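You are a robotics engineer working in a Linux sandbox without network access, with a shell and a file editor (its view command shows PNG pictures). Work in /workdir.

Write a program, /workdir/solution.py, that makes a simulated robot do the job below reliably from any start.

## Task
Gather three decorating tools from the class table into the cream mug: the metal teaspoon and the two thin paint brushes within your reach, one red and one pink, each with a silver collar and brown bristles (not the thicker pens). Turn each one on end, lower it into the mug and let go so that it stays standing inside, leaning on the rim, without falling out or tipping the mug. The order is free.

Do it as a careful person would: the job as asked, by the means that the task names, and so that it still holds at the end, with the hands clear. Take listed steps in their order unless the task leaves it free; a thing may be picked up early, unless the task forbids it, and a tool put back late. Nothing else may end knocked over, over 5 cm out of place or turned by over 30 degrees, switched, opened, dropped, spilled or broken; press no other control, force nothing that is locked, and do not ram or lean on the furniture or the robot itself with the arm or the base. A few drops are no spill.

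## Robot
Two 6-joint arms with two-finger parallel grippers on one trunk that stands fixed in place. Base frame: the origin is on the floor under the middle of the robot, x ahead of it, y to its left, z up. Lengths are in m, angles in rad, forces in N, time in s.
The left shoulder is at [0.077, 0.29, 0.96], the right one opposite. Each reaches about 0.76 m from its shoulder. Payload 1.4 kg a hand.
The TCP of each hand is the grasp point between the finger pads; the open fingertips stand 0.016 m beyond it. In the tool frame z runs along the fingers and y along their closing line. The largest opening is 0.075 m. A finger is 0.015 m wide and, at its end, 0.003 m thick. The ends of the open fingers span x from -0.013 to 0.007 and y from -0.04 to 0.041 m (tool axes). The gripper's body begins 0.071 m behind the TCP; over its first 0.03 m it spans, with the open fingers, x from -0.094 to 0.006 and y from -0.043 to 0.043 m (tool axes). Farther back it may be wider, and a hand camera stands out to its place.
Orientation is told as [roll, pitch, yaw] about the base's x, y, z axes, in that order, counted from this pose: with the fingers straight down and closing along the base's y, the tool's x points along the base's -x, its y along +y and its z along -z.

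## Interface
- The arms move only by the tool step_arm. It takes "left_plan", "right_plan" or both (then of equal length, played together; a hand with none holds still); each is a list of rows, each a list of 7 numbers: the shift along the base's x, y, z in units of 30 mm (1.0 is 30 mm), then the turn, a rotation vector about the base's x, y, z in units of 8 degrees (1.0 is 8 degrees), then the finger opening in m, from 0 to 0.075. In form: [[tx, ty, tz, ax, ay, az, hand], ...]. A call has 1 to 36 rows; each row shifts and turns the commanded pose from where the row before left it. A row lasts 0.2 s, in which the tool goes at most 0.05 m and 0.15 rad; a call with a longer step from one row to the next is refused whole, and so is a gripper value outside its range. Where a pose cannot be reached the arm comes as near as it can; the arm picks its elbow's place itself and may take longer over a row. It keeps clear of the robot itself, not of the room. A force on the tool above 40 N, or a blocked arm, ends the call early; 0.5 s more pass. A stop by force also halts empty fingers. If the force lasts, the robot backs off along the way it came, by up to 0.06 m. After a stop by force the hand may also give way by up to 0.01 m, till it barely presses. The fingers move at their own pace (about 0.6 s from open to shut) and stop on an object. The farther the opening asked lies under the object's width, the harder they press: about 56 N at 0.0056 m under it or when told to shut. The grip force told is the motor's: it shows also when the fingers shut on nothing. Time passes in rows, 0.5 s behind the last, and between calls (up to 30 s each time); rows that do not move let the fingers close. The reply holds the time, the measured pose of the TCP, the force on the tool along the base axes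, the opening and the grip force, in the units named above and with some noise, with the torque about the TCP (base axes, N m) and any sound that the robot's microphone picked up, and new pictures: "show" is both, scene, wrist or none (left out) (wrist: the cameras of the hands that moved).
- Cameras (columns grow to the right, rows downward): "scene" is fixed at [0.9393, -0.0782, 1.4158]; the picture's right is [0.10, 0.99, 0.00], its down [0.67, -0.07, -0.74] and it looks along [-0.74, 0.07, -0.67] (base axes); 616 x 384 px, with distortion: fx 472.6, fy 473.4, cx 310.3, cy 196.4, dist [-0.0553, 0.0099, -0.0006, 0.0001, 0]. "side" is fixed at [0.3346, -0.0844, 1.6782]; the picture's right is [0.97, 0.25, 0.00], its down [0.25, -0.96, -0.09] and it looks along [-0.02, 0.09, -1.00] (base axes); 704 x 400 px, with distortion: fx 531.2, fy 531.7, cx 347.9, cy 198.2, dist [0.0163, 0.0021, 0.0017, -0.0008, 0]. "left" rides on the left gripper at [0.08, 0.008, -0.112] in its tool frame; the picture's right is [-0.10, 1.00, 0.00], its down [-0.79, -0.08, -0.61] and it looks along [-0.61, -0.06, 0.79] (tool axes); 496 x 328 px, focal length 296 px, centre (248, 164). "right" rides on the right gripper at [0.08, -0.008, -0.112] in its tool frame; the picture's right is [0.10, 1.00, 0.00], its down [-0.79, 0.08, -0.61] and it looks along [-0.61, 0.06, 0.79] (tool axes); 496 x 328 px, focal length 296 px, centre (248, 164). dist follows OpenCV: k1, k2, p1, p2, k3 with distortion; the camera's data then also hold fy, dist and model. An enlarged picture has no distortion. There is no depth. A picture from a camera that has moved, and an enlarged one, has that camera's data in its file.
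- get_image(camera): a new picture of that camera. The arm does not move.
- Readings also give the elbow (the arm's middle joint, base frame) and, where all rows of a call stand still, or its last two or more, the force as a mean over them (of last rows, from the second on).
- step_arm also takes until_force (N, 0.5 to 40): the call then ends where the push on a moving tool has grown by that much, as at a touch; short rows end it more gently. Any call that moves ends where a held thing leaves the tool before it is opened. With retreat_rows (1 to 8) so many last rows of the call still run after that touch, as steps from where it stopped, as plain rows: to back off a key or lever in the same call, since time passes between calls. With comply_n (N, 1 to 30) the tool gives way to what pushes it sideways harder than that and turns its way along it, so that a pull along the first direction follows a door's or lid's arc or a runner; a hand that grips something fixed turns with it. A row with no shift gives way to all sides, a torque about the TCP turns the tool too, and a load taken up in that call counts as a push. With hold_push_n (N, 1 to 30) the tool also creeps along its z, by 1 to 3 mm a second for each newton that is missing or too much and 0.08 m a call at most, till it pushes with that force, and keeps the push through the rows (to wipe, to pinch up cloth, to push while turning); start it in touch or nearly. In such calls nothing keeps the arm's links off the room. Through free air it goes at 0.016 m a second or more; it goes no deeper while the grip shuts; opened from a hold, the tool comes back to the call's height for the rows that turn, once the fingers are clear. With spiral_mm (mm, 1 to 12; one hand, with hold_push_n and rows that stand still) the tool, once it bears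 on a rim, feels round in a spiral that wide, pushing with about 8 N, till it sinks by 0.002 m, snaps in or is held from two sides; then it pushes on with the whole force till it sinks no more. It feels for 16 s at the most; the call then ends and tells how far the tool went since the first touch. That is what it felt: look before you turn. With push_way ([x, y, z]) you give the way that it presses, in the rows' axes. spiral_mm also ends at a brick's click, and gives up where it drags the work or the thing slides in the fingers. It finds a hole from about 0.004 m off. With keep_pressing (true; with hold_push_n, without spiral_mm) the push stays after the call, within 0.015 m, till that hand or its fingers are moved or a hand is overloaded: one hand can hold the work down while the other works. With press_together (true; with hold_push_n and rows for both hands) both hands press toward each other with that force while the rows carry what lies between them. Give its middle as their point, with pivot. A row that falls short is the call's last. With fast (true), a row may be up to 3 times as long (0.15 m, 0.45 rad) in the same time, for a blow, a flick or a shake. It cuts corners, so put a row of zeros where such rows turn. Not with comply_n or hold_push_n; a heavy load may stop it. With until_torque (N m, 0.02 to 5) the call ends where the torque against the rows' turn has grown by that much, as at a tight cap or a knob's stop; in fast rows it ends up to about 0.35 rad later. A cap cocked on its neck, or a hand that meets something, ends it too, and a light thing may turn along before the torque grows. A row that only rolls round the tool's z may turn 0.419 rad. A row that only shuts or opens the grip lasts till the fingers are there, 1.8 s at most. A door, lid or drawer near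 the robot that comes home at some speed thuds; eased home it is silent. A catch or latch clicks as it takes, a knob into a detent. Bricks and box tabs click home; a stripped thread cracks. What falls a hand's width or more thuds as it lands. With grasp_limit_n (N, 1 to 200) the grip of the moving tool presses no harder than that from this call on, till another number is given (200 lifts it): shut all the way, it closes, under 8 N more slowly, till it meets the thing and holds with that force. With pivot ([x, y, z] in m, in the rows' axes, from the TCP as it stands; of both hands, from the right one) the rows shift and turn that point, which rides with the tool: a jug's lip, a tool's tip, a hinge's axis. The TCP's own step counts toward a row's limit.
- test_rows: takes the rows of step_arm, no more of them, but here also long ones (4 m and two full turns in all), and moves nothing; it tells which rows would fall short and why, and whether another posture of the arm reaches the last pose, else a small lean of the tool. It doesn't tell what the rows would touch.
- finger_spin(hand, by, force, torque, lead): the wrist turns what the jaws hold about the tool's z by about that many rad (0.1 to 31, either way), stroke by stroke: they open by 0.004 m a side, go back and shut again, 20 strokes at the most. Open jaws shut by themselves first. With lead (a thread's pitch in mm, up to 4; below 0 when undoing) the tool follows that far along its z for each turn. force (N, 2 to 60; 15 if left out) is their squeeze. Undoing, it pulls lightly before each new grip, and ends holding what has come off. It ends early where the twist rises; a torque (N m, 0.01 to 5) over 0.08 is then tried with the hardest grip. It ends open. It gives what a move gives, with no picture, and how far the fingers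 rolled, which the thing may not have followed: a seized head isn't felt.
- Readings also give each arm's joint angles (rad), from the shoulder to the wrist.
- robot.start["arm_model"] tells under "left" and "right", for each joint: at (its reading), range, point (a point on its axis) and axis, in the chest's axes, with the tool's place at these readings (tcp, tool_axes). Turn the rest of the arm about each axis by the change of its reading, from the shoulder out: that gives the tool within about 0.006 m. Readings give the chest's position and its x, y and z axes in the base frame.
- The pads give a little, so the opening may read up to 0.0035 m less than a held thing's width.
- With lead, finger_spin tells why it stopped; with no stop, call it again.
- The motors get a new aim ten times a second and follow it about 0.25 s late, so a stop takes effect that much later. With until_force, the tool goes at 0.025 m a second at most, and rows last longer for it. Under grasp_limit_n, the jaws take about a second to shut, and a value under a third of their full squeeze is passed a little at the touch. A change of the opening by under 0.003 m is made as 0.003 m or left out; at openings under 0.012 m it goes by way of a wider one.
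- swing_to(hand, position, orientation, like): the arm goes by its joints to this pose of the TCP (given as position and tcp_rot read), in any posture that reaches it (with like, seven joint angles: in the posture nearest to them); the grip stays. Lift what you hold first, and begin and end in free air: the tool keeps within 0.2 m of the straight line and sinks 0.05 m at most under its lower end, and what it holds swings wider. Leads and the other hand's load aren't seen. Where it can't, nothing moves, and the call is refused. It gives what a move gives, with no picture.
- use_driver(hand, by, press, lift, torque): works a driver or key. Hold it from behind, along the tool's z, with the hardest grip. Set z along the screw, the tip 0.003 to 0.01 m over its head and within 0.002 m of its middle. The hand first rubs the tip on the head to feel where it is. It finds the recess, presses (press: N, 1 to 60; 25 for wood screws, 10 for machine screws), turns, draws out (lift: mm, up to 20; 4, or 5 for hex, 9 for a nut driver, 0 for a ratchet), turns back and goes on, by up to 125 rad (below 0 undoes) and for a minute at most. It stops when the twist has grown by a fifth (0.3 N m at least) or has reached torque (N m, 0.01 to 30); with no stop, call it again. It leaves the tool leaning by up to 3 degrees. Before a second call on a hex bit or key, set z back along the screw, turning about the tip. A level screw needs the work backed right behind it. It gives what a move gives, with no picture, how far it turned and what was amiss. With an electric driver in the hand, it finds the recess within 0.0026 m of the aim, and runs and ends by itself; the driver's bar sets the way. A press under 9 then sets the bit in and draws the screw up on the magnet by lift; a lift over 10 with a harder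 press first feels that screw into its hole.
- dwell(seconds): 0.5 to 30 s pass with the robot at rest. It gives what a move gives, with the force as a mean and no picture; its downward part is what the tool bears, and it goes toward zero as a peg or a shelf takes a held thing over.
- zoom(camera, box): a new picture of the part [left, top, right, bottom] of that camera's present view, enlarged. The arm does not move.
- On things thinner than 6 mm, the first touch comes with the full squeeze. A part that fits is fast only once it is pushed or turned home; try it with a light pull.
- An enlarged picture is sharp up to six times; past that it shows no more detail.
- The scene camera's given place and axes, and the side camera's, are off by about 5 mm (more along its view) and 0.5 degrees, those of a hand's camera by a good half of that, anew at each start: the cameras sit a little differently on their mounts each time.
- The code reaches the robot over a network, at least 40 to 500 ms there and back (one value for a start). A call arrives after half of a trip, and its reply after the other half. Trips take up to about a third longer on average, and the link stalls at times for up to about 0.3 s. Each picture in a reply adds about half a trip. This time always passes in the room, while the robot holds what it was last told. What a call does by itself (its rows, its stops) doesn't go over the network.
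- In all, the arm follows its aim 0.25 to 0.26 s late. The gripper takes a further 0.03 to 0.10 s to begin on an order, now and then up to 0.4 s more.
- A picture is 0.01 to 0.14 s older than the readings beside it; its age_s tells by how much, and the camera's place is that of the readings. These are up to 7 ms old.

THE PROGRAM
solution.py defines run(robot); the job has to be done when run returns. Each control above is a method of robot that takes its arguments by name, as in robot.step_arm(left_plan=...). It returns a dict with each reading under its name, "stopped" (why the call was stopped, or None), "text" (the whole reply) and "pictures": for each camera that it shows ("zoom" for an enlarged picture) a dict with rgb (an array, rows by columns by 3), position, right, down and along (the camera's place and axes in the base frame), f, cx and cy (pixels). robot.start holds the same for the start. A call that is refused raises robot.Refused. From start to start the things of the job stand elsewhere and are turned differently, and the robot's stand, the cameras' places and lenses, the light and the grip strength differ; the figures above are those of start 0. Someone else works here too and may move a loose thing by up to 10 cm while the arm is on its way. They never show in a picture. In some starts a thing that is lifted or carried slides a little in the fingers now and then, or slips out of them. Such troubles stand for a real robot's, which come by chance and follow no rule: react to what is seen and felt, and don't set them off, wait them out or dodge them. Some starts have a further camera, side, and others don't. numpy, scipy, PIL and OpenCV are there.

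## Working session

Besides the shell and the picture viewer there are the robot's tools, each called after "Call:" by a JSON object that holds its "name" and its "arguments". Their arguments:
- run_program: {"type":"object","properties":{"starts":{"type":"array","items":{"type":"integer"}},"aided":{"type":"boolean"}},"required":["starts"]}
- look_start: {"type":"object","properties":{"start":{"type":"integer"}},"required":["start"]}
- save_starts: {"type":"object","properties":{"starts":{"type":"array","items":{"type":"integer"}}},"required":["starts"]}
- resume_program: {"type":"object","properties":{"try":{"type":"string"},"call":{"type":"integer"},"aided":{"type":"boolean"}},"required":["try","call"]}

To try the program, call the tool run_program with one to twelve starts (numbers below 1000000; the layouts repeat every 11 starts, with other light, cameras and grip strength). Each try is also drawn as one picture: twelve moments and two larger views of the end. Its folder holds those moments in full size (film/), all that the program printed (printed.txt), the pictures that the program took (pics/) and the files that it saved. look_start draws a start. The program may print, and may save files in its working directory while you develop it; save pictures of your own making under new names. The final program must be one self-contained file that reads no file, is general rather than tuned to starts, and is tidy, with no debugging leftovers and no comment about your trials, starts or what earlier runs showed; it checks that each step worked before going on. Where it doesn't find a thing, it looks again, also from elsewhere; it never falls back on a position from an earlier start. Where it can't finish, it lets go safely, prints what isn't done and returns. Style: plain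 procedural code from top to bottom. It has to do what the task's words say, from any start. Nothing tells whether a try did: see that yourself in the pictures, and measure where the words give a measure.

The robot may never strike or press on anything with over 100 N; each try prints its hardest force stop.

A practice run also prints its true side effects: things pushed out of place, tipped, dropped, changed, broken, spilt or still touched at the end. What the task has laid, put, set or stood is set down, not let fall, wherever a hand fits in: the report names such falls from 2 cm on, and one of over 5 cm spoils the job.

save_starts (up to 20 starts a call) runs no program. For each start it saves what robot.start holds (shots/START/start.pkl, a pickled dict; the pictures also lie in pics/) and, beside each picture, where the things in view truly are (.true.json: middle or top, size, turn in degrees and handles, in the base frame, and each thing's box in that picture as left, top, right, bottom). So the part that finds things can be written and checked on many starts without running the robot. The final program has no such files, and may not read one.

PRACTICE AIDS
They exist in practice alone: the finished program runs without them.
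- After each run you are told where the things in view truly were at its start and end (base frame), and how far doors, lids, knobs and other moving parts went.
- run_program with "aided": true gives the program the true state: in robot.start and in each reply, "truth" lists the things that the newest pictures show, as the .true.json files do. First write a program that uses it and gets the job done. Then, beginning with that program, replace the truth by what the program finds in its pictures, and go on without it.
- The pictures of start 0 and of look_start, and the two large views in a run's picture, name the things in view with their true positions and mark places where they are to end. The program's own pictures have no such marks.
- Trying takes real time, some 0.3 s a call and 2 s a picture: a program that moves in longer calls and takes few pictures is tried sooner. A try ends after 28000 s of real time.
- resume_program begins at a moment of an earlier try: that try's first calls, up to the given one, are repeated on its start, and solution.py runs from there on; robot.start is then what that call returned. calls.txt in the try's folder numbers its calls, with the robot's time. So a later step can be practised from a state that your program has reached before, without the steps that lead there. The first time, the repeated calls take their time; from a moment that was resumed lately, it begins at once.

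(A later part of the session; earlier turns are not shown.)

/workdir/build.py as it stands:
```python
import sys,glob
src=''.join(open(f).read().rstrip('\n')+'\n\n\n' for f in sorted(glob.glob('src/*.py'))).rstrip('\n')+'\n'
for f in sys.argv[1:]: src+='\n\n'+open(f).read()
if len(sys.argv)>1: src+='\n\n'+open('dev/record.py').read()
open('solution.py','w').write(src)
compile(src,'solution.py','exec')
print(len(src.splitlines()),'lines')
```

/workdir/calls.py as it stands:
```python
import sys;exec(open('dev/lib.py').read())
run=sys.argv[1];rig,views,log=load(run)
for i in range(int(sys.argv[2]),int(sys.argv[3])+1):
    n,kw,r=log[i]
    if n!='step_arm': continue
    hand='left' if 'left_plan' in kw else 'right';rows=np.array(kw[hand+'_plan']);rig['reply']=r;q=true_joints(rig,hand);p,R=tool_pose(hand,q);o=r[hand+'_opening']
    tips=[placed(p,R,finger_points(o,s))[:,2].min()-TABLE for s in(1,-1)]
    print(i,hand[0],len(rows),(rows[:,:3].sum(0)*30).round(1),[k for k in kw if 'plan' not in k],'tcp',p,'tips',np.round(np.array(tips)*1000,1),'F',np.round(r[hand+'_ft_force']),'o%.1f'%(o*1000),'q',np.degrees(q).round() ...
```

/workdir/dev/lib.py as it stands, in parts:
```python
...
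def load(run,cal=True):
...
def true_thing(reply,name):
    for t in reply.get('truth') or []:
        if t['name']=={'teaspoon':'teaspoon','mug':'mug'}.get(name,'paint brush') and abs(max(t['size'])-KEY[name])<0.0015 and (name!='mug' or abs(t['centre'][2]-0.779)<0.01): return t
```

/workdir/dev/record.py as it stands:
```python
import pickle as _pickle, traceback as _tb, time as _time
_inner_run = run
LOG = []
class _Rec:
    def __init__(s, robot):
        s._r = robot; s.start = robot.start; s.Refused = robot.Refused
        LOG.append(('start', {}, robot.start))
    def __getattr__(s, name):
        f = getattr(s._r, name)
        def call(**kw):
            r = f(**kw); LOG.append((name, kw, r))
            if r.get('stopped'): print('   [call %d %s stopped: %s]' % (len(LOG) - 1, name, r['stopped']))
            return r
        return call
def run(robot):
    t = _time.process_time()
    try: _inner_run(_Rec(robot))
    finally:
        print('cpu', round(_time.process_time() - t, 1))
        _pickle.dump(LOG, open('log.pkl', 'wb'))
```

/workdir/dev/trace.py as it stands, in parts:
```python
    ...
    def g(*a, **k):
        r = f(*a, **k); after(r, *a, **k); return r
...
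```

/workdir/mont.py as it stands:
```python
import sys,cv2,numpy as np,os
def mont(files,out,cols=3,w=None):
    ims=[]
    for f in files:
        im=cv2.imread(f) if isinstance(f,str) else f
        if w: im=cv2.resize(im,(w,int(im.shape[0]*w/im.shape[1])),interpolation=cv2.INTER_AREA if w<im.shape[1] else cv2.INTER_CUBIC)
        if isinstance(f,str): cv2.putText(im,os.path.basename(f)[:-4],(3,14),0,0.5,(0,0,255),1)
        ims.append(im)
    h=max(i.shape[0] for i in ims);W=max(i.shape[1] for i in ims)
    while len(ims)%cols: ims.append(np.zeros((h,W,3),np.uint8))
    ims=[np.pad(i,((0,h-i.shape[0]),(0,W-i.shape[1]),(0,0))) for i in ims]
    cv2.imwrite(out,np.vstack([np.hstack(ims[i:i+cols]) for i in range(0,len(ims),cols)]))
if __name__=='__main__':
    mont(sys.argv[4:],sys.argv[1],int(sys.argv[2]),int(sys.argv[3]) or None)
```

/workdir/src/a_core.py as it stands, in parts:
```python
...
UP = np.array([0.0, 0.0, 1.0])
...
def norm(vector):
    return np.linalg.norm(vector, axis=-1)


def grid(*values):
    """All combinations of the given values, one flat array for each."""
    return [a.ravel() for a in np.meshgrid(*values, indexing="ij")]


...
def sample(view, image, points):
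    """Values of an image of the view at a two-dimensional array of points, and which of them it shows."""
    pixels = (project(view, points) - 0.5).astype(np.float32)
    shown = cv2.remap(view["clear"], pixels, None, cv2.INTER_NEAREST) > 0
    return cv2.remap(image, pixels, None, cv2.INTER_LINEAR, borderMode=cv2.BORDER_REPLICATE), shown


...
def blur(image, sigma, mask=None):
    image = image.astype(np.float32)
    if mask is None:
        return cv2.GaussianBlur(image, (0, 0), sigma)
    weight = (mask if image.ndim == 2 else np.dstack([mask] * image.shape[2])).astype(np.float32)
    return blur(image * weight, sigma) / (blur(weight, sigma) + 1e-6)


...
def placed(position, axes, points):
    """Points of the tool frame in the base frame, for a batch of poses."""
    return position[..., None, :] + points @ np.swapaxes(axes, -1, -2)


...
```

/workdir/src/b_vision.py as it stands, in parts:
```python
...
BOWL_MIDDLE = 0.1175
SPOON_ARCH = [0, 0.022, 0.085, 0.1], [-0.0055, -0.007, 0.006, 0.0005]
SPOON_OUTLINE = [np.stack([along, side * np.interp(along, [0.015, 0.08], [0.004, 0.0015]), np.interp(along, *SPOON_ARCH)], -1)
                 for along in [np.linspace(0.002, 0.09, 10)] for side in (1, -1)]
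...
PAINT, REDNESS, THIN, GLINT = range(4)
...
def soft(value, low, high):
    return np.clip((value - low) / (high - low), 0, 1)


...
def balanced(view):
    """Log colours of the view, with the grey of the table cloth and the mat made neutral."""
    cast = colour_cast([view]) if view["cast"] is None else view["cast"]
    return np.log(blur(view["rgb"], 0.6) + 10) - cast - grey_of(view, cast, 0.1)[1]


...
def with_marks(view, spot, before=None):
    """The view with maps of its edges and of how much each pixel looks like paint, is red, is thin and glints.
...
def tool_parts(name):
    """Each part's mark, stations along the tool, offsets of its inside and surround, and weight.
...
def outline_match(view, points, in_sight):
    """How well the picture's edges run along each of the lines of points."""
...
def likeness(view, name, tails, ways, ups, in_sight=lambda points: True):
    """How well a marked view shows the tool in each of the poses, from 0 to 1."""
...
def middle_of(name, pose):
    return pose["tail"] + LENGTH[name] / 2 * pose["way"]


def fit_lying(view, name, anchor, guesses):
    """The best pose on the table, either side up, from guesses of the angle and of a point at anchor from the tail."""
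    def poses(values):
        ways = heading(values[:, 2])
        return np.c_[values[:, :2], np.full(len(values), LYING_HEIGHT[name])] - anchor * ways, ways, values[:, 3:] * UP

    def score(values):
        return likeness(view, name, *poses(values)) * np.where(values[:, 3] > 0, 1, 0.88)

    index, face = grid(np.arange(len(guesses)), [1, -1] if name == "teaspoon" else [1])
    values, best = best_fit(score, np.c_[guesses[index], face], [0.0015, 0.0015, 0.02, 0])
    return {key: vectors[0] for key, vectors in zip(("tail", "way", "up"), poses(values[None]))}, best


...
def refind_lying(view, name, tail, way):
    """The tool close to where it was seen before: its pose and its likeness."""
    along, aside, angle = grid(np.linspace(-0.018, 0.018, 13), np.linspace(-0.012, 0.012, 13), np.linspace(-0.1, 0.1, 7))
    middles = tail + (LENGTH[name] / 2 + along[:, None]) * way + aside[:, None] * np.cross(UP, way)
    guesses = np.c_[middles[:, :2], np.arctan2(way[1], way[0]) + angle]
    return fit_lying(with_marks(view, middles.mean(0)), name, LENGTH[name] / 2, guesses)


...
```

```bash
cd /workdir && cat > t44.py <<'E'
# components of the spoon score for true and false fits
exec(open('dev/lib.py').read())
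R=pickle.load(open('dev/spoons.pkl','rb'))
_g=grey_of
def grey_of(view,cast,spread): return view['grey'] if 'grey' in view else _g(view,cast,spread)
def comps(x):
    v=dict(x['view'],rgb=x['view']['rgb'].astype(np.float32));p=x['pose'];v=with_marks(v,middle_of('teaspoon',p))
    tails,ways,ups=(p[k][None] for k in('tail','way','up'));across=np.cross(tails-v['at'],ways);across/=norm(across)[:,None];out={}
    for i,(mark,stations,inside,outside,weight) in enumerate(tool_parts('teaspoon')):
        arch=np.interp(stations,*SPOON_ARCH);spine=tails[:,None]+stations[:,None]*ways[:,None]+arch[:,None]*ups[:,None]
        points=spine[:,:,None]+np.array([-inside,inside,-outside,outside])[:,None]*across[:,None,None]
        values,shown=sample(v,v['marks'],points.reshape(1,-1,3));values,shown=values.reshape(1,-1,4,4),shown.reshape(1,-1,4)
        c=np.clip(values[...,:2,mark].mean(-1)-(values[...,2:,mark]*shown[...,2:]).max(-1),0,1);out['p%d'%i]=c.mean()
        if i<2:
            col=sample(v,blur(balanced(v),2),points.reshape(1,-1,3))[0].reshape(-1,4,3)
            out['asym%d'%i]=np.median(np.abs(col[:,2]-col[:,3]).max(1));t=col[...,0]-col[...,2];out['tint%d'%i]=np.median(np.abs(t[:,2]-t[:,3]))
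            out['seen%d'%i]=shown[...,:2].mean()
    axes=np.stack(np.broadcast_arrays(ways,np.cross(ups,ways),ups),-1)
    for k,line in zip(('l','r','b'),SPOON_OUTLINE): out[k]=outline_match(v,placed(tails,axes,line),lambda q:True)[0]
    B=SPOON_OUTLINE[2]
    for k,sl in(('bneck1',slice(0,4)),('bs1',slice(3,9)),('btip',slice(8,13)),('bs2',slice(12,18)),('bneck2',slice(17,21))): out[k]=outline_match(v,placed(tails,axes,B[sl]),lambda q:True)[0]
    a,b=grid(np.linspace(-.013,.013,14),np.linspace(-.007,.007,8));g=sample(v,balanced(v),placed(tails,axes,np.c_[BOWL_MIDDLE+a,b,0*a]))[0][0,:,1];out['sd']=g.std()
    return out
if __name__=='__main__':
    from multiprocessing import Pool
    cv2.setNumThreads(1)
    C=Pool(2).map(comps,R,8);pickle.dump(C,open('dev/t44.pkl','wb'))
    keys=list(C[0])
    for tag in('scene','hover','near','search'):
        T=[c for x,c in zip(R,C) if x['tag']==tag and x['ok']];F=sorted([(x,c) for x,c in zip(R,C) if x['tag']==tag and not x['ok']],key=lambda y:-y[0]['s'])
        print(tag,len(T),len(F),'true s',np.sort([x['s'] for x in R if x['tag']==tag and x['ok']])[:8].round(2));print('      ',' '.join('%6s'%k for k in keys))
        for q in(0,10,50,90,100): print('  T%3d'%q,' '.join('%6.2f'%np.percentile([c[k] for c in T],q) for k in keys))
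        for x,c in F[:6 if tag=='scene' else 3]: print('  %.2f'%x['s'],' '.join('%6.2f'%c[k] for k in keys),x['run'][4:],x['call'])
E
python3 t44.py
```

```text
scene 49 125 true s [0.46 0.46 0.5  0.51 0.53 0.54 0.54 0.54]
           p0  asym0  tint0  seen0     p1  asym1  tint1  seen1     p2      l      r      b bneck1    bs1   btip    bs2 bneck2     sd
  T  0   0.36   0.00   0.00   1.00   0.57   0.00   0.00   1.00   0.00   0.48   0.41   0.51   0.00   0.32   0.04   0.28   0.09   0.20
  T 10   0.47   0.03   0.00   1.00   0.68   0.01   0.00   1.00   0.00   0.74   0.65   0.55   0.37   0.58   0.42   0.51   0.31   0.24
  T 50   0.68   0.10   0.00   1.00   0.79   0.08   0.01   1.00   0.02   0.87   0.82   0.64   0.68   0.68   0.56   0.65   0.57   0.29
  T 90   0.82   0.20   0.02   1.00   0.84   0.20   0.10   1.00   0.14   0.94   0.94   0.71   0.89   0.85   0.78   0.84   0.78   0.34
  T100   0.94   0.27   0.07   1.00   0.86   0.42   0.40   1.00   0.62   0.96   0.96   0.74   0.92   0.93   0.84   0.91   0.84   0.58
  0.52   0.83   0.52   0.58   1.00   0.51   0.79   0.56   1.00   0.02   0.84   0.80   0.36   0.74   0.44   0.00   0.51   0.21   0.18 start38 78
  0.52   0.82   0.51   0.57   1.00   0.51   0.79   0.56   1.00   0.03   0.83   0.80   0.35   0.73   0.46   0.00   0.48   0.25   0.17 start38 8
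  0.52   0.83   0.52   0.58   1.00   0.51   0.79   0.56   1.00   0.03   0.84   0.80   0.36   0.76   0.43   0.00   0.53   0.21   0.18 start38 69
  0.41   0.75   0.52   0.59   1.00   0.47   0.78   0.70   1.00   0.03   0.79   0.76   0.42   0.47   0.55   0.03   0.62   0.36   0.18 start143 74
  0.41   0.72   0.50   0.60   1.00   0.47   0.77   0.69   1.00   0.03   0.79   0.72   0.44   0.48   0.59   0.04   0.68   0.32   0.21 start143 86
  0.41   0.78   0.51   0.59   1.00   0.44   0.79   0.67   1.00   0.01   0.76   0.83   0.43   0.51   0.64   0.00   0.66   0.33   0.19 start143 11
hover 49 6 true s [0.28 0.28 0.33 0.39 0.4  0.41 0.41 0.43]
           p0  asym0  tint0  seen0     p1  asym1  tint1  seen1     p2      l      r      b bneck1    bs1   btip    bs2 bneck2     sd
  T  0   0.29   0.00   0.00   1.00   0.45   0.00   0.00   1.00   0.00   0.22   0.29   0.39   0.13   0.00   0.09   0.01   0.00   0.14
  T 10   0.44   0.02   0.00   1.00   0.65   0.01   0.00   1.00   0.00   0.48   0.48   0.42   0.38   0.34   0.23   0.26   0.33   0.22
  T 50   0.62   0.05   0.00   1.00   0.79   0.04   0.00   1.00   0.02   0.66   0.68   0.56   0.59   0.63   0.57   0.59   0.58   0.28
  T 90   0.77   0.14   0.01   1.00   0.85   0.17   0.07   1.00   0.18   0.80   0.78   0.70   0.87   0.83   0.82   0.75   0.83   0.37
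  T100   0.86   0.34   0.06   1.00   0.87   0.57   0.27   1.00   0.35   0.94   0.86   0.72   0.89   0.89   0.89   0.89   0.91   0.39
  0.29   0.69   0.49   0.57   1.00   0.40   0.84   0.60   1.00   0.04   0.55   0.62   0.40   0.59   0.45   0.16   0.61   0.09   0.18 start143 339
  0.15   0.60   0.62   0.58   1.00   0.34   0.94   0.59   1.00   0.05   0.61   0.40   0.21   0.30   0.00   0.09   0.54   0.12   0.18 start38 71
  0.15   0.55   0.61   0.59   1.00   0.32   0.89   0.58   1.00   0.00   0.57   0.40   0.22   0.25   0.00   0.09   0.57   0.14   0.18 start38 282
near 40 1 true s [0.17 0.18 0.21 0.22 0.24 0.32 0.33 0.34]
           p0  asym0  tint0  seen0     p1  asym1  tint1  seen1     p2      l      r      b bneck1    bs1   btip    bs2 bneck2     sd
  T  0   0.29   0.02   0.00   0.40   0.21   0.01   0.00   0.00   0.00   0.00   0.20   0.20   0.20   0.07   0.00   0.12   0.00   0.19
  T 10   0.37   0.03   0.00   1.00   0.64   0.03   0.00   0.00   0.00   0.41   0.50   0.26   0.27   0.15   0.20   0.20   0.20   0.21
  T 50   0.56   0.08   0.01   1.00   0.89   0.23   0.01   1.00   0.06   0.67   0.71   0.49   0.53   0.36   0.45   0.56   0.51   0.29
  T 90   0.79   0.25   0.01   1.00   0.95   1.08   0.20   1.00   0.34   0.88   0.90   0.66   0.78   0.67   0.85   0.78   0.83   0.65
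  T100   0.86   0.50   0.08   1.00   0.96   1.43   0.25   1.00   0.82   0.96   0.93   0.71   0.93   0.93   0.91   0.84   0.94   0.71
  0.16   0.45   0.49   0.50   1.00   0.25   0.65   0.57   0.38   0.00   0.33   0.48   0.32   0.72   0.20   0.20   0.42   0.09   0.11 start143 342
search 63 144 true s [0.15 0.21 0.22 0.22 0.24 0.24 0.25 0.25]
           p0  asym0  tint0  seen0     p1  asym1  tint1  seen1     p2      l      r      b bneck1    bs1   btip    bs2 bneck2     sd
  T  0   0.08   0.00   0.00   0.00   0.39   0.00   0.00   0.50   0.00   0.19   0.20   0.27   0.00   0.15   0.16   0.17   0.12   0.21
  T 10   0.16   0.03   0.00   0.11   0.57   0.04   0.00   0.90   0.00   0.20   0.23   0.43   0.28   0.29   0.20   0.36   0.20   0.25
  T 50   0.53   0.10   0.00   0.90   0.73   0.11   0.01   1.00   0.04   0.61   0.45   0.58   0.66   0.62   0.51   0.60   0.51   0.29
  T 90   0.75   0.20   0.04   1.00   0.83   0.47   0.23   1.00   0.18   0.82   0.77   0.69   0.89   0.89   0.76   0.83   0.87   0.32
  T100   0.84   1.13   0.10   1.00   0.89   1.12   0.34   1.00   0.44   0.92   0.91   0.74   0.94   0.93   0.87   0.94   0.95   0.39
  0.35   0.48   0.49   0.53   0.60   0.61   0.30   0.32   0.88   0.11   0.45   0.43   0.41   0.36   0.58   0.17   0.34   0.59   0.18 start40 15
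  0.27   0.19   0.37   0.20   1.00   0.34   0.67   0.23   1.00   0.00   0.46   0.23   0.35   0.43   0.78   0.51   0.00   0.04   0.29 start36 15
  0.24   0.50   0.14   0.14   1.00   0.54   0.45   0.06   1.00   0.00   0.71   0.86   0.26   0.36   0.18   0.14   0.43   0.16   0.32 start39 66
```

```bash
cd /workdir && python3 - <<'E'
def sub(f,a,b):
    s=open(f).read(); assert s.count(a)==1,(f,a,s.count(a)); open(f,'w').write(s.replace(a,b))
sub('src/b_vision.py','''def fit_lying(''','''def one_sided(view, tails, ways):
    """How much the colour differs between the two sides of a handle, as it does along a mere gap between two things."""
    spine, aside = tails[:, None] + np.linspace(0.01, 0.08, 5)[:, None] * ways[:, None], 0.011 * np.cross(UP, ways)[:, None]
    (left, left_seen), (right, right_seen) = (sample(view, view["marks"], spine + sign * aside) for sign in (1, -1))
    return soft(np.abs(np.median((left - right)[..., REDNESS] * left_seen * right_seen, 1)), 0.4, 1.1)


def fit_lying(''')
sub('src/b_vision.py','''        return likeness(view, name, *poses(values)) * np.where(values[:, 3] > 0, 1, 0.88)
''','''        tails, ways, ups = poses(values)
        doubt = 0.4 * one_sided(view, tails, ways) if name == "teaspoon" else 0
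        return likeness(view, name, tails, ways, ups) * (1 - doubt) * np.where(values[:, 3] > 0, 1, 0.88)
''')
E
cat > t45.py <<'E'
# refit the crop bench with the present detector
exec(open('dev/lib.py').read())
R=pickle.load(open('dev/spoons.pkl','rb'))
_g=grey_of
def grey_of(view,cast,spread): return view['grey'] if 'grey' in view else _g(view,cast,spread)
def job(i):
    x=R[i];v=dict(x['view'],rgb=x['view']['rgb'].astype(np.float32));return refind_lying(v,'teaspoon',x['pose']['tail'],x['pose']['way'])[1]
from multiprocessing import Pool
cv2.setNumThreads(1)
S=Pool(2).map(job,range(len(R)),8)
for tag in('scene','hover','near','search'):
    print(tag,'true',np.sort([s for x,s in zip(R,S) if x['tag']==tag and x['ok']])[:8].round(2),'false',[(round(float(s),2),x['run'][9:],x['call']) for s,x in sorted([(s,x) for x,s in zip(R,S) if x['tag']==tag and not x['ok']],key=lambda y:-y[0])[:9]])
E
time python3 t45.py
```

```text
scene true [0.45 0.46 0.46 0.47 0.52 0.52 0.53 0.55] false [(0.36, '37', 94), (0.34, '37', 55), (0.34, '38', 8), (0.33, '38', 69), (0.32, '38', 78), (0.3, '107', 89), (0.3, '107', 11), (0.29, '20', 11), (0.29, '20', 11)]
hover true [0.28 0.29 0.32 0.4  0.4  0.41 0.41 0.43] false [(0.18, '143', 339), (0.09, '38', 113), (0.09, '38', 71), (0.09, '38', 282), (0.08, '38', 238), (0.07, '38', 326)]
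near true [0.17 0.18 0.21 0.22 0.24 0.32 0.33 0.34] false [(0.17, '143', 342)]
search true [0.13 0.21 0.21 0.21 0.21 0.23 0.24 0.24] false [(0.34, '37', 59), (0.26, '40', 15), (0.24, '39', 66), (0.24, '37', 63), (0.23, '37', 61), (0.2, '143', 119), (0.19, '37', 57), (0.19, '46', 83), (0.18, '42', 12)]
real	0m34.421s
user	1m4.657s
sys	0m2.456s
```

```bash
cd /workdir && python3 build.py dev/trace.py
```

```text
1481 lines
```

Call:
{"name": "run_program", "arguments": {"starts": [38,143,47,48,49,50,51,52], "aided": true}}

```text
start 38: the program ran to its end; ended at 268 s after 154 calls; force stops 0; side effects: none; picture: runs/020_start38/film.png
truly, at the start (base frame, m): paint brush middle [0.339, 0.177, 0.733], turned 56.0 degrees; desk mug top [0.531, -0.013, 0.739], turned -118.0 degrees; paint brush middle [0.474, 0.175, 0.733], turned -70.0 degrees; teaspoon middle [0.646, -0.146, 0.739], turned -175.0 degrees; mug middle [0.523, -0.029, 0.779], turned -118.0 degrees; dusting pouch middle [0.406, 0.353, 0.78], turned 125.0 degrees; white paper sheet middle [0.213, 0.323, 0.73], its own corners [[0.24, 0.166, 0.73], [0.371, 0.304, 0.73], [0.186, 0.48, 0.73], [0.055, 0.342, 0.73]], 100% lying open; fluted pastry cutter middle [0.462, 0.312, 0.748], turned 45.0 degrees; cornflour pot middle [0.406, 0.353, 0.749], turned 45.0 degrees; large round pastry cutter middle [0.54, 0.267, 0.745], turned 45.0 degrees; work mat middle [0.608, -0.066, 0.731], turned 45.0 degrees; plain cupcake middle [0.327, 0.462, 0.763], turned -68.0 degrees; buttercream tub lid middle [0.538, 0.425, 0.772], turned 145.0 degrees; cupcake box lid middle [0.336, 0.518, 0.793], turned to -0.0 degrees (shut 0.0, open 125.0); glass ramekin middle [0.627, 0.304, 0.749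], turned 45.0 degrees; dusting pouch middle [0.687, 0.152, 0.774], turned 85.0 degrees
truly, at the end (base frame, m): paint brush middle [0.521, -0.022, 0.803], turned -141.0 degrees; desk mug top [0.531, -0.013, 0.739], turned -118.0 degrees; paint brush middle [0.52, -0.031, 0.801], turned 84.0 degrees; teaspoon middle [0.542, -0.038, 0.803], turned -120.0 degrees; cupcake box lid middle [0.336, 0.518, 0.793], turned to -0.0 degrees (shut 0.0, open 125.0); plain cupcake middle [0.273, 0.519, 0.763], turned 138.0 degrees; plain cupcake middle [0.33, 0.574, 0.763], turned -145.0 degrees; cupcake box middle [0.329, 0.518, 0.765], turned 44.0 degrees; large mint fondant bag middle [0.082, 0.677, 0.74], turned 135.0 degrees; plain cupcake middle [0.327, 0.462, 0.763], turned -68.0 degrees; plain cupcake middle [0.384, 0.517, 0.763], turned 9.0 degrees
truly, parts that move: cupcake box lid turns from 0 (shut) to 125 (open) degrees: -0 at the start, -0 to -0 on the way, -0 at the end
teas r bowl t31 r0 h0.59 n0.50 o27.4 m2 held0.27 d7 o27.4 m0 held0.25 d1 o27.4 m0 m3 L3 T2:0.13
red  l tail t24 r0 h0.72 n0.77 o2.9 m2 held0.95 d5 o2.9 m0 held0.94 d1 o2.9 m0 m2 L13 T2:0.20 R2:0.55
The teaspoon and both brushes stand in the mug.
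pink l collar t10 r-4 h0.84 n0.78 o4.0 m1 held0.70 d8 o4.0 m1 held0.79 d2 o4.0 m1 m0 L9 T2:0.18 R2:0.37 P2:0.37
cpu 63.3

start 143: the program ran to its end; ended at 325 s after 171 calls; force stops 0; side effects: none; picture: runs/020_start143/film.png
truly, at the start (base frame, m): paint brush middle [0.29, 0.136, 0.733], turned 59.0 degrees; desk mug top [0.428, -0.025, 0.739], turned 20.0 degrees; paint brush middle [0.397, 0.128, 0.733], turned 48.0 degrees; teaspoon middle [0.532, -0.138, 0.739], turned 7.0 degrees; large round pastry cutter middle [0.469, 0.267, 0.745], turned 45.0 degrees; fluted pastry cutter middle [0.391, 0.312, 0.748], turned 45.0 degrees; mug middle [0.445, -0.019, 0.779], turned 20.0 degrees; dusting pouch middle [0.335, 0.353, 0.78], turned 125.0 degrees; cornflour pot middle [0.335, 0.353, 0.749], turned 45.0 degrees; dusting pouch middle [0.617, 0.152, 0.774], turned 85.0 degrees; glass ramekin middle [0.557, 0.304, 0.749], turned 45.0 degrees; cornflour pot middle [0.617, 0.152, 0.749], turned 45.0 degrees; buttercream tub lid middle [0.467, 0.425, 0.772], turned 145.0 degrees; work mat middle [0.537, -0.066, 0.731], turned 45.0 degrees; buttercream tub middle [0.467, 0.425, 0.751], turned 145.0 degrees; wooden rolling pin middle [0.629, 0.022, 0.743], turned 125.0 degrees
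truly, at the end (base frame, m): paint brush middle [0.413, -0.025, 0.803], turned -146.0 degrees; desk mug top [0.428, -0.022, 0.739], turned 21.0 degrees; paint brush middle [0.428, -0.031, 0.794], turned -65.0 degrees; teaspoon middle [0.446, -0.038, 0.804], turned 153.0 degrees; cupcake box lid middle [0.266, 0.518, 0.793], turned to -0.0 degrees (shut 0.0, open 125.0); plain cupcake middle [0.259, 0.574, 0.763], turned -145.0 degrees; plain cupcake middle [0.202, 0.519, 0.763], turned 138.0 degrees; cupcake box middle [0.258, 0.518, 0.765], turned 44.0 degrees; plain cupcake middle [0.314, 0.517, 0.763], turned 9.0 degrees; plain cupcake middle [0.257, 0.462, 0.763], turned -68.0 degrees; large mint fondant bag middle [0.011, 0.677, 0.74], turned 135.0 degrees; dusting pouch middle [0.335, 0.353, 0.78], turned 125.0 degrees; gel pen middle [0.462, 0.606, 0.735], turned 37.0 degrees
truly, parts that move: cupcake box lid turns from 0 (shut) to 125 (open) degrees: -0 at the start, -0 to -0 on the way, -0 at the end
teas r handle t31 r1 h0.48 n0.44 o6.8 m2 held0.32 d6 o6.8 m0 held0.20 d4 o6.8 m0 m3 L12 T2:0.18
red  l collar t-10 r0 h0.82 n0.57 o4.2 m0 held0.73 d14 o4.2 m0 held0.76 d5 o4.2 m0 m1 L20 T2:0.19 R2:0.27
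The pink brush: it no longer lay where it had been seen.
pink l collar t24 r-4 h0.92 n0.24 h0.35
The teaspoon and both brushes stand in the mug.
pink l collar t10 r0 h0.85 n0.80 o4.6 m0 held0.86 d5 o4.6 m1 held0.83 d3 o4.6 m2 m2 L15 T2:0.12 R2:0.39 P2:0.50
cpu 67.9

start 47: the program ran to its end; ended at 236 s after 139 calls; force stops 0; side effects: none; picture: runs/020_start47/film.png
truly, at the start (base frame, m): paint brush middle [0.515, 0.319, 0.733], turned 16.0 degrees; desk mug top [0.504, 0.002, 0.739], turned -91.0 degrees; paint brush middle [0.522, 0.15, 0.733], turned -166.0 degrees; teaspoon middle [0.581, -0.177, 0.739], turned -172.0 degrees; mug middle [0.504, -0.016, 0.779], turned -91.0 degrees; white paper sheet middle [0.579, 0.478, 0.73], its own corners [[0.487, 0.348, 0.73], [0.677, 0.353, 0.73], [0.671, 0.608, 0.73], [0.481, 0.603, 0.73]], 100% lying open; wooden rolling pin middle [0.585, 0.684, 0.743], turned 4.0 degrees; mobile phone middle [0.556, 0.762, 0.734], turned 4.0 degrees; work mat middle [0.583, -0.076, 0.731], turned 0.0 degrees
truly, at the end (base frame, m): paint brush middle [0.494, 0.013, 0.802], turned -73.0 degrees; desk mug top [0.505, 0.001, 0.739], turned -90.0 degrees; paint brush middle [0.511, -0.003, 0.794], turned -39.0 degrees; teaspoon middle [0.512, 0.025, 0.805], turned 61.0 degrees
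truly, parts that move: cupcake box lid turns from 0 (shut) to 125 (open) degrees: -0 at the start, -0 to -0 on the way, -0 at the end; plain cupcake box lid turns from 0 (shut) to 125 (open) degrees: 143.2 at the start, 143.2 to 143.2 on the way, 143.2 at the end
teas r bowl t31 r0 h0.43 n0.43 o27.4 m1 held0.25 d7 o27.4 m1 held0.26 d8 o27.4 m0 m2 L7 T2:0.25
red  r collar t31 r4 h0.83 n0.83 o3.7 m2 held0.80 d4 o3.7 m1 held0.91 d4 o3.7 m0 m1 L9 T2:0.17 R2:0.39
The teaspoon and both brushes stand in the mug.
pink l tail t24 r0 h0.71 n0.73 o3.0 m0 held0.86 d5 o3.0 m0 held0.89 d5 o3.0 m1 m0 L9 T2:0.21 R2:0.37 P2:0.47
cpu 52.7

start 48: the program ran to its end; ended at 415 s after 203 calls; force stops 0; side effects: none; picture: runs/020_start48/film.png
truly, at the start (base frame, m): paint brush middle [0.298, 0.215, 0.733], turned 13.0 degrees; desk mug top [0.427, -0.043, 0.739], turned 70.0 degrees; paint brush middle [0.372, 0.072, 0.733], turned 51.0 degrees; teaspoon middle [0.523, -0.142, 0.739], turned -66.0 degrees; mug middle [0.433, -0.026, 0.779], turned 70.0 degrees; work mat middle [0.537, -0.066, 0.731], turned 45.0 degrees; dusting pouch middle [0.335, 0.353, 0.78], turned 125.0 degrees; fluted pastry cutter middle [0.391, 0.312, 0.748], turned 45.0 degrees; large round pastry cutter middle [0.469, 0.266, 0.745], turned 45.0 degrees; cornflour pot middle [0.335, 0.353, 0.749], turned 45.0 degrees; white paper sheet middle [0.142, 0.323, 0.73], its own corners [[0.17, 0.166, 0.73], [0.3, 0.304, 0.73], [0.115, 0.48, 0.73], [-0.015, 0.342, 0.73]], 100% lying open; dusting pouch middle [0.617, 0.152, 0.774], turned 85.0 degrees; glass ramekin middle [0.557, 0.303, 0.749], turned 45.0 degrees; wooden rolling pin middle [0.629, 0.022, 0.743], turned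 125.0 degrees; buttercream tub lid middle [0.467, 0.424, 0.772], turned 145.0 degrees; cornflour pot middle [0.617, 0.152, 0.749], turned 45.0 degrees
truly, at the end (base frame, m): paint brush middle [0.441, -0.034, 0.803], turned 7.0 degrees; desk mug top [0.429, -0.042, 0.739], turned 71.0 degrees; paint brush middle [0.437, -0.041, 0.795], turned 5.0 degrees; teaspoon middle [0.451, -0.053, 0.805], turned -35.0 degrees; cupcake box lid middle [0.266, 0.518, 0.793], turned to -0.0 degrees (shut 0.0, open 125.0); plain cupcake middle [0.259, 0.574, 0.763], turned -145.0 degrees; plain cupcake middle [0.202, 0.519, 0.763], turned 138.0 degrees; cupcake box middle [0.258, 0.518, 0.765], turned 44.0 degrees; large mint fondant bag middle [0.011, 0.677, 0.74], turned 135.0 degrees; wooden rolling pin middle [0.001, 0.473, 0.743], turned 49.0 degrees; dusting pouch middle [0.335, 0.353, 0.78], turned 125.0 degrees; bottle photo prop middle [0.306, 0.82, 0.732], turned 41.0 degrees; gel pen middle [0.463, 0.605, 0.735], turned 37.0 degrees; dusting pouch middle [-0.018, 0.842, 0.776], turned 165.0 degrees
truly, parts that move: cupcake box lid turns from 0 (shut) to 125 (open) degrees: -0 at the start, -0 to -0 on the way, -0 at the end
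teas r bowl t24 r-2 h0.42 n0.50 o27.4 m2 held0.36 d4 o27.4 m0 held0.36 d3 o27.4 m0 m1 L10 T2:0.32 . . .
The red brush: it was not found on the table.
red  l collar t24 r-4 h0.83 n0.83 o3.7 m1 held0.96 d11 o3.7 m0 held0.88 d2 o3.7 m0 m1 L15 T2:0.28 R2:0.14 . . . . . . . . . . . . T2:0.18 R2:0.44
The teaspoon and both brushes stand in the mug.
pink l collar t-10 r0 h0.80 n0.50 o4.1 m0 held0.54 d10 o4.1 m0 held0.55 d4 o4.1 m0 m0 L8 T2:0.13 R2:0.29 P2:0.29
cpu 88.6

start 49: the program ran to its end; ended at 336 s after 211 calls; force stops 0; side effects: none; picture: runs/020_start49/film.png
truly, at the start (base frame, m): paint brush middle [0.339, 0.177, 0.733], turned 56.0 degrees; desk mug top [0.531, -0.014, 0.739], turned -118.0 degrees; paint brush middle [0.475, 0.175, 0.733], turned -70.0 degrees; teaspoon middle [0.646, -0.147, 0.739], turned -175.0 degrees; dusting pouch middle [0.406, 0.353, 0.78], turned 125.0 degrees; fluted pastry cutter middle [0.462, 0.312, 0.748], turned 45.0 degrees; cornflour pot middle [0.406, 0.353, 0.749], turned 45.0 degrees; large round pastry cutter middle [0.54, 0.266, 0.745], turned 45.0 degrees; white paper sheet middle [0.213, 0.323, 0.73], its own corners [[0.24, 0.166, 0.73], [0.371, 0.304, 0.73], [0.186, 0.48, 0.73], [0.055, 0.342, 0.73]], 100% lying open; mug middle [0.523, -0.029, 0.779], turned -118.0 degrees; plain cupcake middle [0.328, 0.462, 0.763], turned -68.0 degrees; buttercream tub lid middle [0.538, 0.424, 0.772], turned 145.0 degrees; glass ramekin middle [0.628, 0.303, 0.749], turned 45.0 degrees; buttercream tub middle [0.538, 0.424, 0.751], turned 145.0 degrees; dusting pouch middle [0.687, 0.152, 0.774], turned 85.0 degrees; work mat middle [0.608, -0.066, 0.731], turned 45.0 degrees
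truly, at the end (base frame, m): paint brush middle [0.538, 0.006, 0.806], turned 44.0 degrees; desk mug top [0.533, -0.012, 0.739], turned -117.0 degrees; paint brush middle [0.539, -0.007, 0.794], turned -152.0 degrees; teaspoon middle [0.54, -0.036, 0.805], turned -98.0 degrees; cupcake box lid middle [0.337, 0.518, 0.793], turned to -0.0 degrees (shut 0.0, open 125.0); plain cupcake middle [0.273, 0.519, 0.763], turned 138.0 degrees; plain cupcake middle [0.33, 0.574, 0.763], turned -145.0 degrees; cupcake box middle [0.329, 0.518, 0.765], turned 44.0 degrees; large mint fondant bag middle [0.082, 0.677, 0.74], turned 135.0 degrees; plain cupcake middle [0.328, 0.462, 0.763], turned -68.0 degrees; plain cupcake middle [0.385, 0.517, 0.763], turned 9.0 degrees; wooden rolling pin middle [0.072, 0.473, 0.743], turned 49.0 degrees; mobile phone middle [-0.005, 0.508, 0.734], turned 49.0 degrees; dusting pouch middle [0.053, 0.842, 0.776], turned 165.0 degrees
truly, parts that move: cupcake box lid turns from 0 (shut) to 125 (open) degrees: -0 at the start, -0 to -0 on the way, -0 at the end
The teaspoon: it no longer lay where it had been seen.
teas r bowl t31 r0 h0.57 n0.00 h0.00
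The teaspoon: it had to be laid down nearer first.
teas r neck t24 r35 h0.61 n0.45 o1.7
teas r bowl t31 r0 h0.34 n0.22 o26.7 m1 held0.28 d8 o26.7 m0 held0.53 d0 o26.7 m0 m0 L1 T2:0.18
red  l tail t24 r0 h0.71 n0.73 o2.9 m1 held0.88 d5 o2.9 m1 held0.91 d2 o2.9 m0 m1 L12 T2:0.16 R2:0.57
The teaspoon and both brushes stand in the mug.
pink l collar t10 r-4 h0.84 n0.79 o4.3 m1 held0.87 d8 o4.3 m0 held0.86 d3 o4.3 m1 m1 L15 T2:0.17 R2:0.39 P2:0.44
cpu 81.0

start 50: the program ran to its end; ended at 254 s after 151 calls; force stops 0; side effects: none; picture: runs/020_start50/film.png
truly, at the start (base frame, m): paint brush middle [0.47, 0.178, 0.733], turned 14.0 degrees; desk mug top [0.454, -0.161, 0.739], turned 146.0 degrees; paint brush middle [0.527, 0.034, 0.733], turned 40.0 degrees; teaspoon middle [0.454, -0.271, 0.739], turned 164.0 degrees; mug middle [0.439, -0.151, 0.779], turned 146.0 degrees; wooden rolling pin middle [0.485, 0.584, 0.743], turned 4.0 degrees; white paper sheet middle [0.479, 0.378, 0.73], its own corners [[0.387, 0.248, 0.73], [0.577, 0.253, 0.73], [0.571, 0.508, 0.73], [0.381, 0.503, 0.73]], 100% lying open; mobile phone middle [0.456, 0.662, 0.734], turned 4.0 degrees; work mat middle [0.483, -0.176, 0.731], turned 0.0 degrees; plain cupcake middle [0.66, 0.474, 0.763], turned 93.0 degrees; plain cupcake middle [0.658, 0.395, 0.763], turned -113.0 degrees; mobile phone middle [0.449, 0.802, 0.734], turned -1.0 degrees; wooden rolling pin middle [0.61, -0.179, 0.743], turned 80.0 degrees; cupcake box lid middle [0.704, 0.429, 0.793], turned to -0.0 degrees (shut 0.0, open 125.0); cupcake box middle [0.699, 0.434, 0.765], turned -1.0 degrees; large mint fondant bag middle [0.636, 0.721, 0.74], turned 90.0 degrees
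truly, at the end (base frame, m): paint brush middle [0.442, -0.149, 0.802], turned -16.0 degrees; desk mug top [0.454, -0.16, 0.739], turned 147.0 degrees; paint brush middle [0.456, -0.169, 0.794], turned 136.0 degrees; teaspoon middle [0.469, -0.172, 0.801], turned 158.0 degrees
truly, parts that move: cupcake box lid turns from 0 (shut) to 125 (open) degrees: -0 at the start, -0 to -0 on the way, -0 at the end
teas r handle t-10 r1 h0.52 n0.27 o7.3 m2 held0.32 d6 o7.3 m0 held0.20 d6 o7.3 m0 m0 L14 T2:0.18
red  r tail t24 r0 h0.69 n0.72 o3.1 m1 held0.79 d3 o3.1 m0 held0.81 d3 o3.1 m0 m2 L17 T2:0.24 R2:0.38
The teaspoon and both brushes stand in the mug.
pink r tail t24 r6 h0.59 n0.45 o2.6 m0 held0.81 d9 o2.6 m0 held0.75 d6 o2.6 m0 m3 L22 T2:0.14 R2:0.36 P2:0.45
cpu 52.1

start 51: the program ran to its end; ended at 279 s after 168 calls; force stops 0; side effects: none; picture: runs/020_start51/film.png
truly, at the start (base frame, m): paint brush middle [0.556, 0.253, 0.733], turned 173.0 degrees; desk mug top [0.525, -0.045, 0.739], turned -106.0 degrees; paint brush middle [0.531, 0.138, 0.733], turned 44.0 degrees; teaspoon middle [0.564, -0.322, 0.738], turned -79.0 degrees; mug middle [0.52, -0.062, 0.779], turned -106.0 degrees; white paper sheet middle [0.579, 0.428, 0.73], its own corners [[0.487, 0.298, 0.73], [0.677, 0.303, 0.73], [0.671, 0.558, 0.73], [0.481, 0.553, 0.73]], 100% lying open; work mat middle [0.583, -0.126, 0.731], turned 0.0 degrees; wooden rolling pin middle [0.585, 0.634, 0.743], turned 4.0 degrees; mobile phone middle [0.556, 0.712, 0.734], turned 4.0 degrees
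truly, at the end (base frame, m): paint brush middle [0.517, -0.06, 0.804], turned -154.0 degrees; desk mug top [0.525, -0.045, 0.739], turned -106.0 degrees; paint brush middle [0.528, -0.036, 0.794], turned -144.0 degrees; teaspoon middle [0.545, -0.051, 0.802], turned 152.0 degrees
truly, parts that move: cupcake box lid turns from 0 (shut) to 125 (open) degrees: -0 at the start, -0 to -0 on the way, -0 at the end; plain cupcake box lid turns from 0 (shut) to 125 (open) degrees: 143.2 at the start, 143.2 to 143.2 on the way, 143.2 at the end
teas r handle t31 r0 h0.43 n0.47 o7.2 m1 held0.16 d6 o7.2 m1 held0.24 d1 o7.2 m4 m2 L10 T2:0.20
red  l tail t24 r0 h0.70 n0.76 o2.8 m0 held0.97 d6 o2.8 m0 held0.84 d1 o2.8 m0 m0 L9 T2:0.12 R2:0.53
The teaspoon and both brushes stand in the mug.
pink l collar t38 r0 h0.75 n0.71 o3.8 m1 held0.73 d5 o3.8 m0 held0.76 d1 o3.8 m1 m2 L16 T2:0.11 R2:0.53 P2:0.60
cpu 57.5

start 52: the program ran to its end; ended at 473 s after 210 calls; force stops 0; side effects: none; picture: runs/020_start52/film.png
truly, at the start (base frame, m): paint brush middle [0.262, 0.193, 0.733], turned 60.0 degrees; desk mug top [0.417, -0.061, 0.739], turned 134.0 degrees; paint brush middle [0.37, 0.17, 0.733], turned -177.0 degrees; teaspoon middle [0.575, -0.1, 0.739], turned 65.0 degrees; mug middle [0.405, -0.048, 0.779], turned 134.0 degrees; dusting pouch middle [0.335, 0.353, 0.78], turned 125.0 degrees; fluted pastry cutter middle [0.391, 0.312, 0.748], turned 45.0 degrees; cornflour pot middle [0.335, 0.353, 0.749], turned 45.0 degrees; large round pastry cutter middle [0.469, 0.266, 0.745], turned 45.0 degrees; buttercream tub lid middle [0.467, 0.424, 0.772], turned 145.0 degrees; white paper sheet middle [0.142, 0.323, 0.73], its own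 corners [[0.17, 0.166, 0.73], [0.3, 0.304, 0.73], [0.115, 0.48, 0.73], [-0.015, 0.342, 0.73]], 100% lying open; work mat middle [0.537, -0.066, 0.731], turned 45.0 degrees; buttercream tub middle [0.467, 0.424, 0.751], turned 145.0 degrees; glass ramekin middle [0.557, 0.303, 0.749], turned 45.0 degrees; cupcake box lid middle [0.266, 0.518, 0.793], turned to -0.0 degrees (shut 0.0, open 125.0); dusting pouch middle [0.617, 0.152, 0.774], turned 85.0 degrees
truly, at the end (base frame, m): paint brush middle [0.404, -0.069, 0.805], turned -129.0 degrees; desk mug top [0.421, -0.062, 0.739], turned 134.0 degrees; paint brush middle [0.441, -0.061, 0.801], turned -154.0 degrees; teaspoon middle [0.417, -0.07, 0.795], turned -111.0 degrees; cupcake box lid middle [0.266, 0.518, 0.793], turned to -0.0 degrees (shut 0.0, open 125.0); plain cupcake middle [0.259, 0.574, 0.763], turned -145.0 degrees; plain cupcake middle [0.202, 0.519, 0.763], turned 138.0 degrees; cupcake box middle [0.258, 0.518, 0.765], turned 44.0 degrees; large mint fondant bag middle [0.011, 0.677, 0.74], turned 135.0 degrees; dusting pouch middle [0.335, 0.353, 0.78], turned 125.0 degrees; wooden rolling pin middle [0.001, 0.473, 0.743], turned 49.0 degrees; gel pen middle [0.463, 0.605, 0.735], turned 37.0 degrees
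truly, parts that move: cupcake box lid turns from 0 (shut) to 125 (open) degrees: -0 at the start, -0 to -0 on the way, -0 at the end; plain cupcake box lid turns from 0 (shut) to 125 (open) degrees: 143.2 at the start, 143.2 to 143.2 on the way, 143.2 at the end
The teaspoon: it no longer lay where it had been seen.
teas r handle t31 r0 h0.45 n0.09 h0.00
   [call 71 step_arm stopped: stopped in row 1 (left hand): the held thing left the tool; the commanded pose is now the measured one]
The teaspoon: it slipped out on the way to the mug.
The teaspoon: it was not found on the table.
teas l bowl t31 r6 h0.51 n0.33 o25.9 m5 held0.30 d10 o25.7 . . . . . . . . . . . . T2:0.23
red  l tail t-10 r0 h0.92 n0.50 o3.1 m1 held0.84 d8 o2.9 m1 held0.72 d1 o2.9 m1 m2 L19 T2:0.21 R2:0.53
The teaspoon and both brushes stand in the mug.
pink l collar t17 r-16 h0.85 n0.81 o4.0 m0 held0.94 d7 o3.8 m0 held0.94 d2 o3.8 m1 m1 L10 T2:0.23 R2:0.50 P2:0.58
cpu 89.8
```

```bash
cd /workdir; python3 calls.py 020_start52 55 73; python3 t39.py 020; C=4 python3 t16.py teas hover,near,entry 020_start52; python3 - <<'E'
exec(open('dev/lib.py').read())
rig,views,log=load('020_start52')
for i in range(50,74):
    n,kw,r=log[i];t=true_thing(r,'teaspoon')
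    if t and n!='zoom': print(i,t['centre'],t['yaw'],t['tilt'],end=' | ')
E
```

```text
55 l 1 [-0.6 -0.5 -1.3] [] tcp [ 0.546 -0.007  0.76 ] tips [16.  10.6] F [ 6. -3. -1.] o46.1 q [-28.  79.  29.  60. 119. -78.] 
56 l 1 [0. 0. 0.] ['show'] tcp [ 0.546 -0.007  0.76 ] tips [16.  10.6] F [ 6. -2.  1.] o46.1 q [-28.  79.  29.  60. 119. -78.] 
57 l 2 [ 5.8 -1.2 -7.6] [] tcp [ 0.564 -0.016  0.777] tips [34.7 25.7] F [-9.  4.  4.] o45.9 q [-28.  80.  22.  60. 119. -78.] 
58 l 5 [0. 0. 0.] ['hold_push_n', 'push_way'] tcp [ 0.552 -0.01   0.756] tips [12.1  6. ] F [-16.   9.   5.] o46.1 q [-28.  82.  24.  61. 119. -77.] 
59 l 3 [0. 0. 4.] [] tcp [ 0.552 -0.01   0.757] tips [13.   6.9] F [-18.  10.   4.] o45.9 q [-28.  81.  24.  61. 119. -77.] 
60 l 2 [0. 0. 0.] [] tcp [ 0.553 -0.01   0.756] tips [11.6  7. ] F [ 8. -3.  3.] o34.0 q [-28.  82.  23.  61. 119. -77.] 
61 l 5 [0. 0. 0.] ['hold_push_n', 'push_way'] tcp [ 0.551 -0.009  0.756] tips [11.3  6.8] F [ 2. -2.  5.] o34.0 q [-28.  81.  25.  60. 119. -77.] 
62 l 3 [0. 0. 4.] [] tcp [ 0.551 -0.009  0.755] tips [10.4  6. ] F [ 6. -3.  4.] o34.0 q [-28.  81.  25.  60. 119. -77.] 
63 l 2 [0. 0. 0.] [] tcp [ 0.554 -0.012  0.755] tips [10.5  6.7] F [ 8. -4.  4.] o25.9 q [-28.  81.  24.  60. 120. -77.] 
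64 l 5 [-4.7  5.2 83.3] [] tcp [ 0.542 -0.001  0.811] tips [65.5 62.4] F [11. -5. -2.] o25.9 q [-28.  73.  29.  66. 119. -77.] 
65 l 26 [-144.8  -59.8  168.3] [] tcp [ 0.411 -0.068  0.987] tips [209.4 209.3] F [10. -2.  1.] o25.7 q [-28.  52.  51.  76. 143.  91.] 
66 l 1 [-6.2  1.1 -5.4] [] tcp [ 0.405 -0.066  0.98 ] tips [201.7 202.4] F [11. -4. -0.] o25.7 q [-28.  47.  61.  68. 144.  94.] 
67 l 1 [ 0.1 -0.9  0.6] [] tcp [ 0.405 -0.066  0.981] tips [202.4 203.1] F [ 1.  1. -3.] o25.7 q [-28.  47.  61.  68. 144.  93.] 
70 l 2 [ 10.3   3.8 -27.1] ['until_force'] tcp [ 0.412 -0.066  0.966] tips [185.5 187.4] F [-0. -1.  2.] o25.7 q [-28.  49.  62.  65. 144.  92.] 
71 l 2 [  3.9   4.1 -12. ] [] tcp [ 0.412 -0.066  0.964] tips [184.6 185.5] F [ 1. -1.  1.] o0.0 q [-28.  49.  62.  65. 144.  92.] STOP
72 l 20 [-218.7  688.7  143.7] [] tcp [0.188 0.608 1.104] tips [356.9 357.7] F [1. 2. 2.] o74.9 q [68. -4. 84. 65. 90.  1.] 
start143 teas r32 l20 (fit top 2 foot 4) | red  r32 l37 (fit top 1 foot34) | pink r31 l36 (fit top 1 foot 2)
start38 teas r36 l26 (fit top 1 foot 5) | red  r34 l25 (fit top 1 foot 2) | pink r32 l36 (fit top 1 foot 4)
start47 teas r37 l32 (fit top 2 foot13) | red  r32 l37 (fit top 6 foot39) | pink r33 l37 (fit top 3 foot 1)
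start48 teas r38 l31 (fit top 1 foot 9) | red  r32 l35 (fit top 2 foot 3) | pink r32 l36 (fit top 3 foot 9)
start49 teas r39 l32 (fit top 4 foot 1) | red  r32 l37 (fit top 3 foot 2) | pink r30 l32 (fit top 5 foot 3)
start50 teas r30 l25 (fit top13 foot22) | red  r32 l37 (fit top 1 foot 2) | pink r35 l37 (fit top 4 foot16)
start51 teas r32 l23 (fit top35 foot 9) | red  r32 l37 (fit top 2 foot 3) | pink r32 l34 (fit top 3 foot 6)
start52 teas r28 l32 (fit top 5 foot 5) | red  r32 l25 (fit top 1 foot 3) | pink r31 l33 (fit top 3 foot 3)
52 [0.537, -0.05, 0.739] 72.0 0 | 53 [0.537, -0.05, 0.739] 72.0 0 | 54 [0.541, -0.052, 0.74] 75.0 45 | 55 [0.539, -0.051, 0.739] 74.0 18 | 56 [0.539, -0.051, 0.739] 74.0 18 | 57 [0.539, -0.051, 0.739] 74.0 18 | 58 [0.539, -0.051, 0.739] 74.0 18 | 59 [0.539, -0.051, 0.739] 74.0 18 | 60 [0.54, -0.053, 0.739] 75.0 18 | 61 [0.54, -0.053, 0.739] 75.0 18 | 62 [0.54, -0.053, 0.739] 75.0 18 | 63 [0.541, -0.055, 0.739] 78.0 17 | 64 [0.537, -0.049, 0.796] 78.0 18 | 65 [0.412, -0.07, 0.93] -69.0 83 | 66 [0.406, -0.069, 0.923] -70.0 83 | 67 [0.406, -0.07, 0.925] -70.0 84 | 70 [0.411, -0.073, 0.91] -74.0 85 | 71 [0.417, -0.07, 0.795] -111.0 122 | 72 [0.417, -0.07, 0.795] -111.0 122 | 
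```

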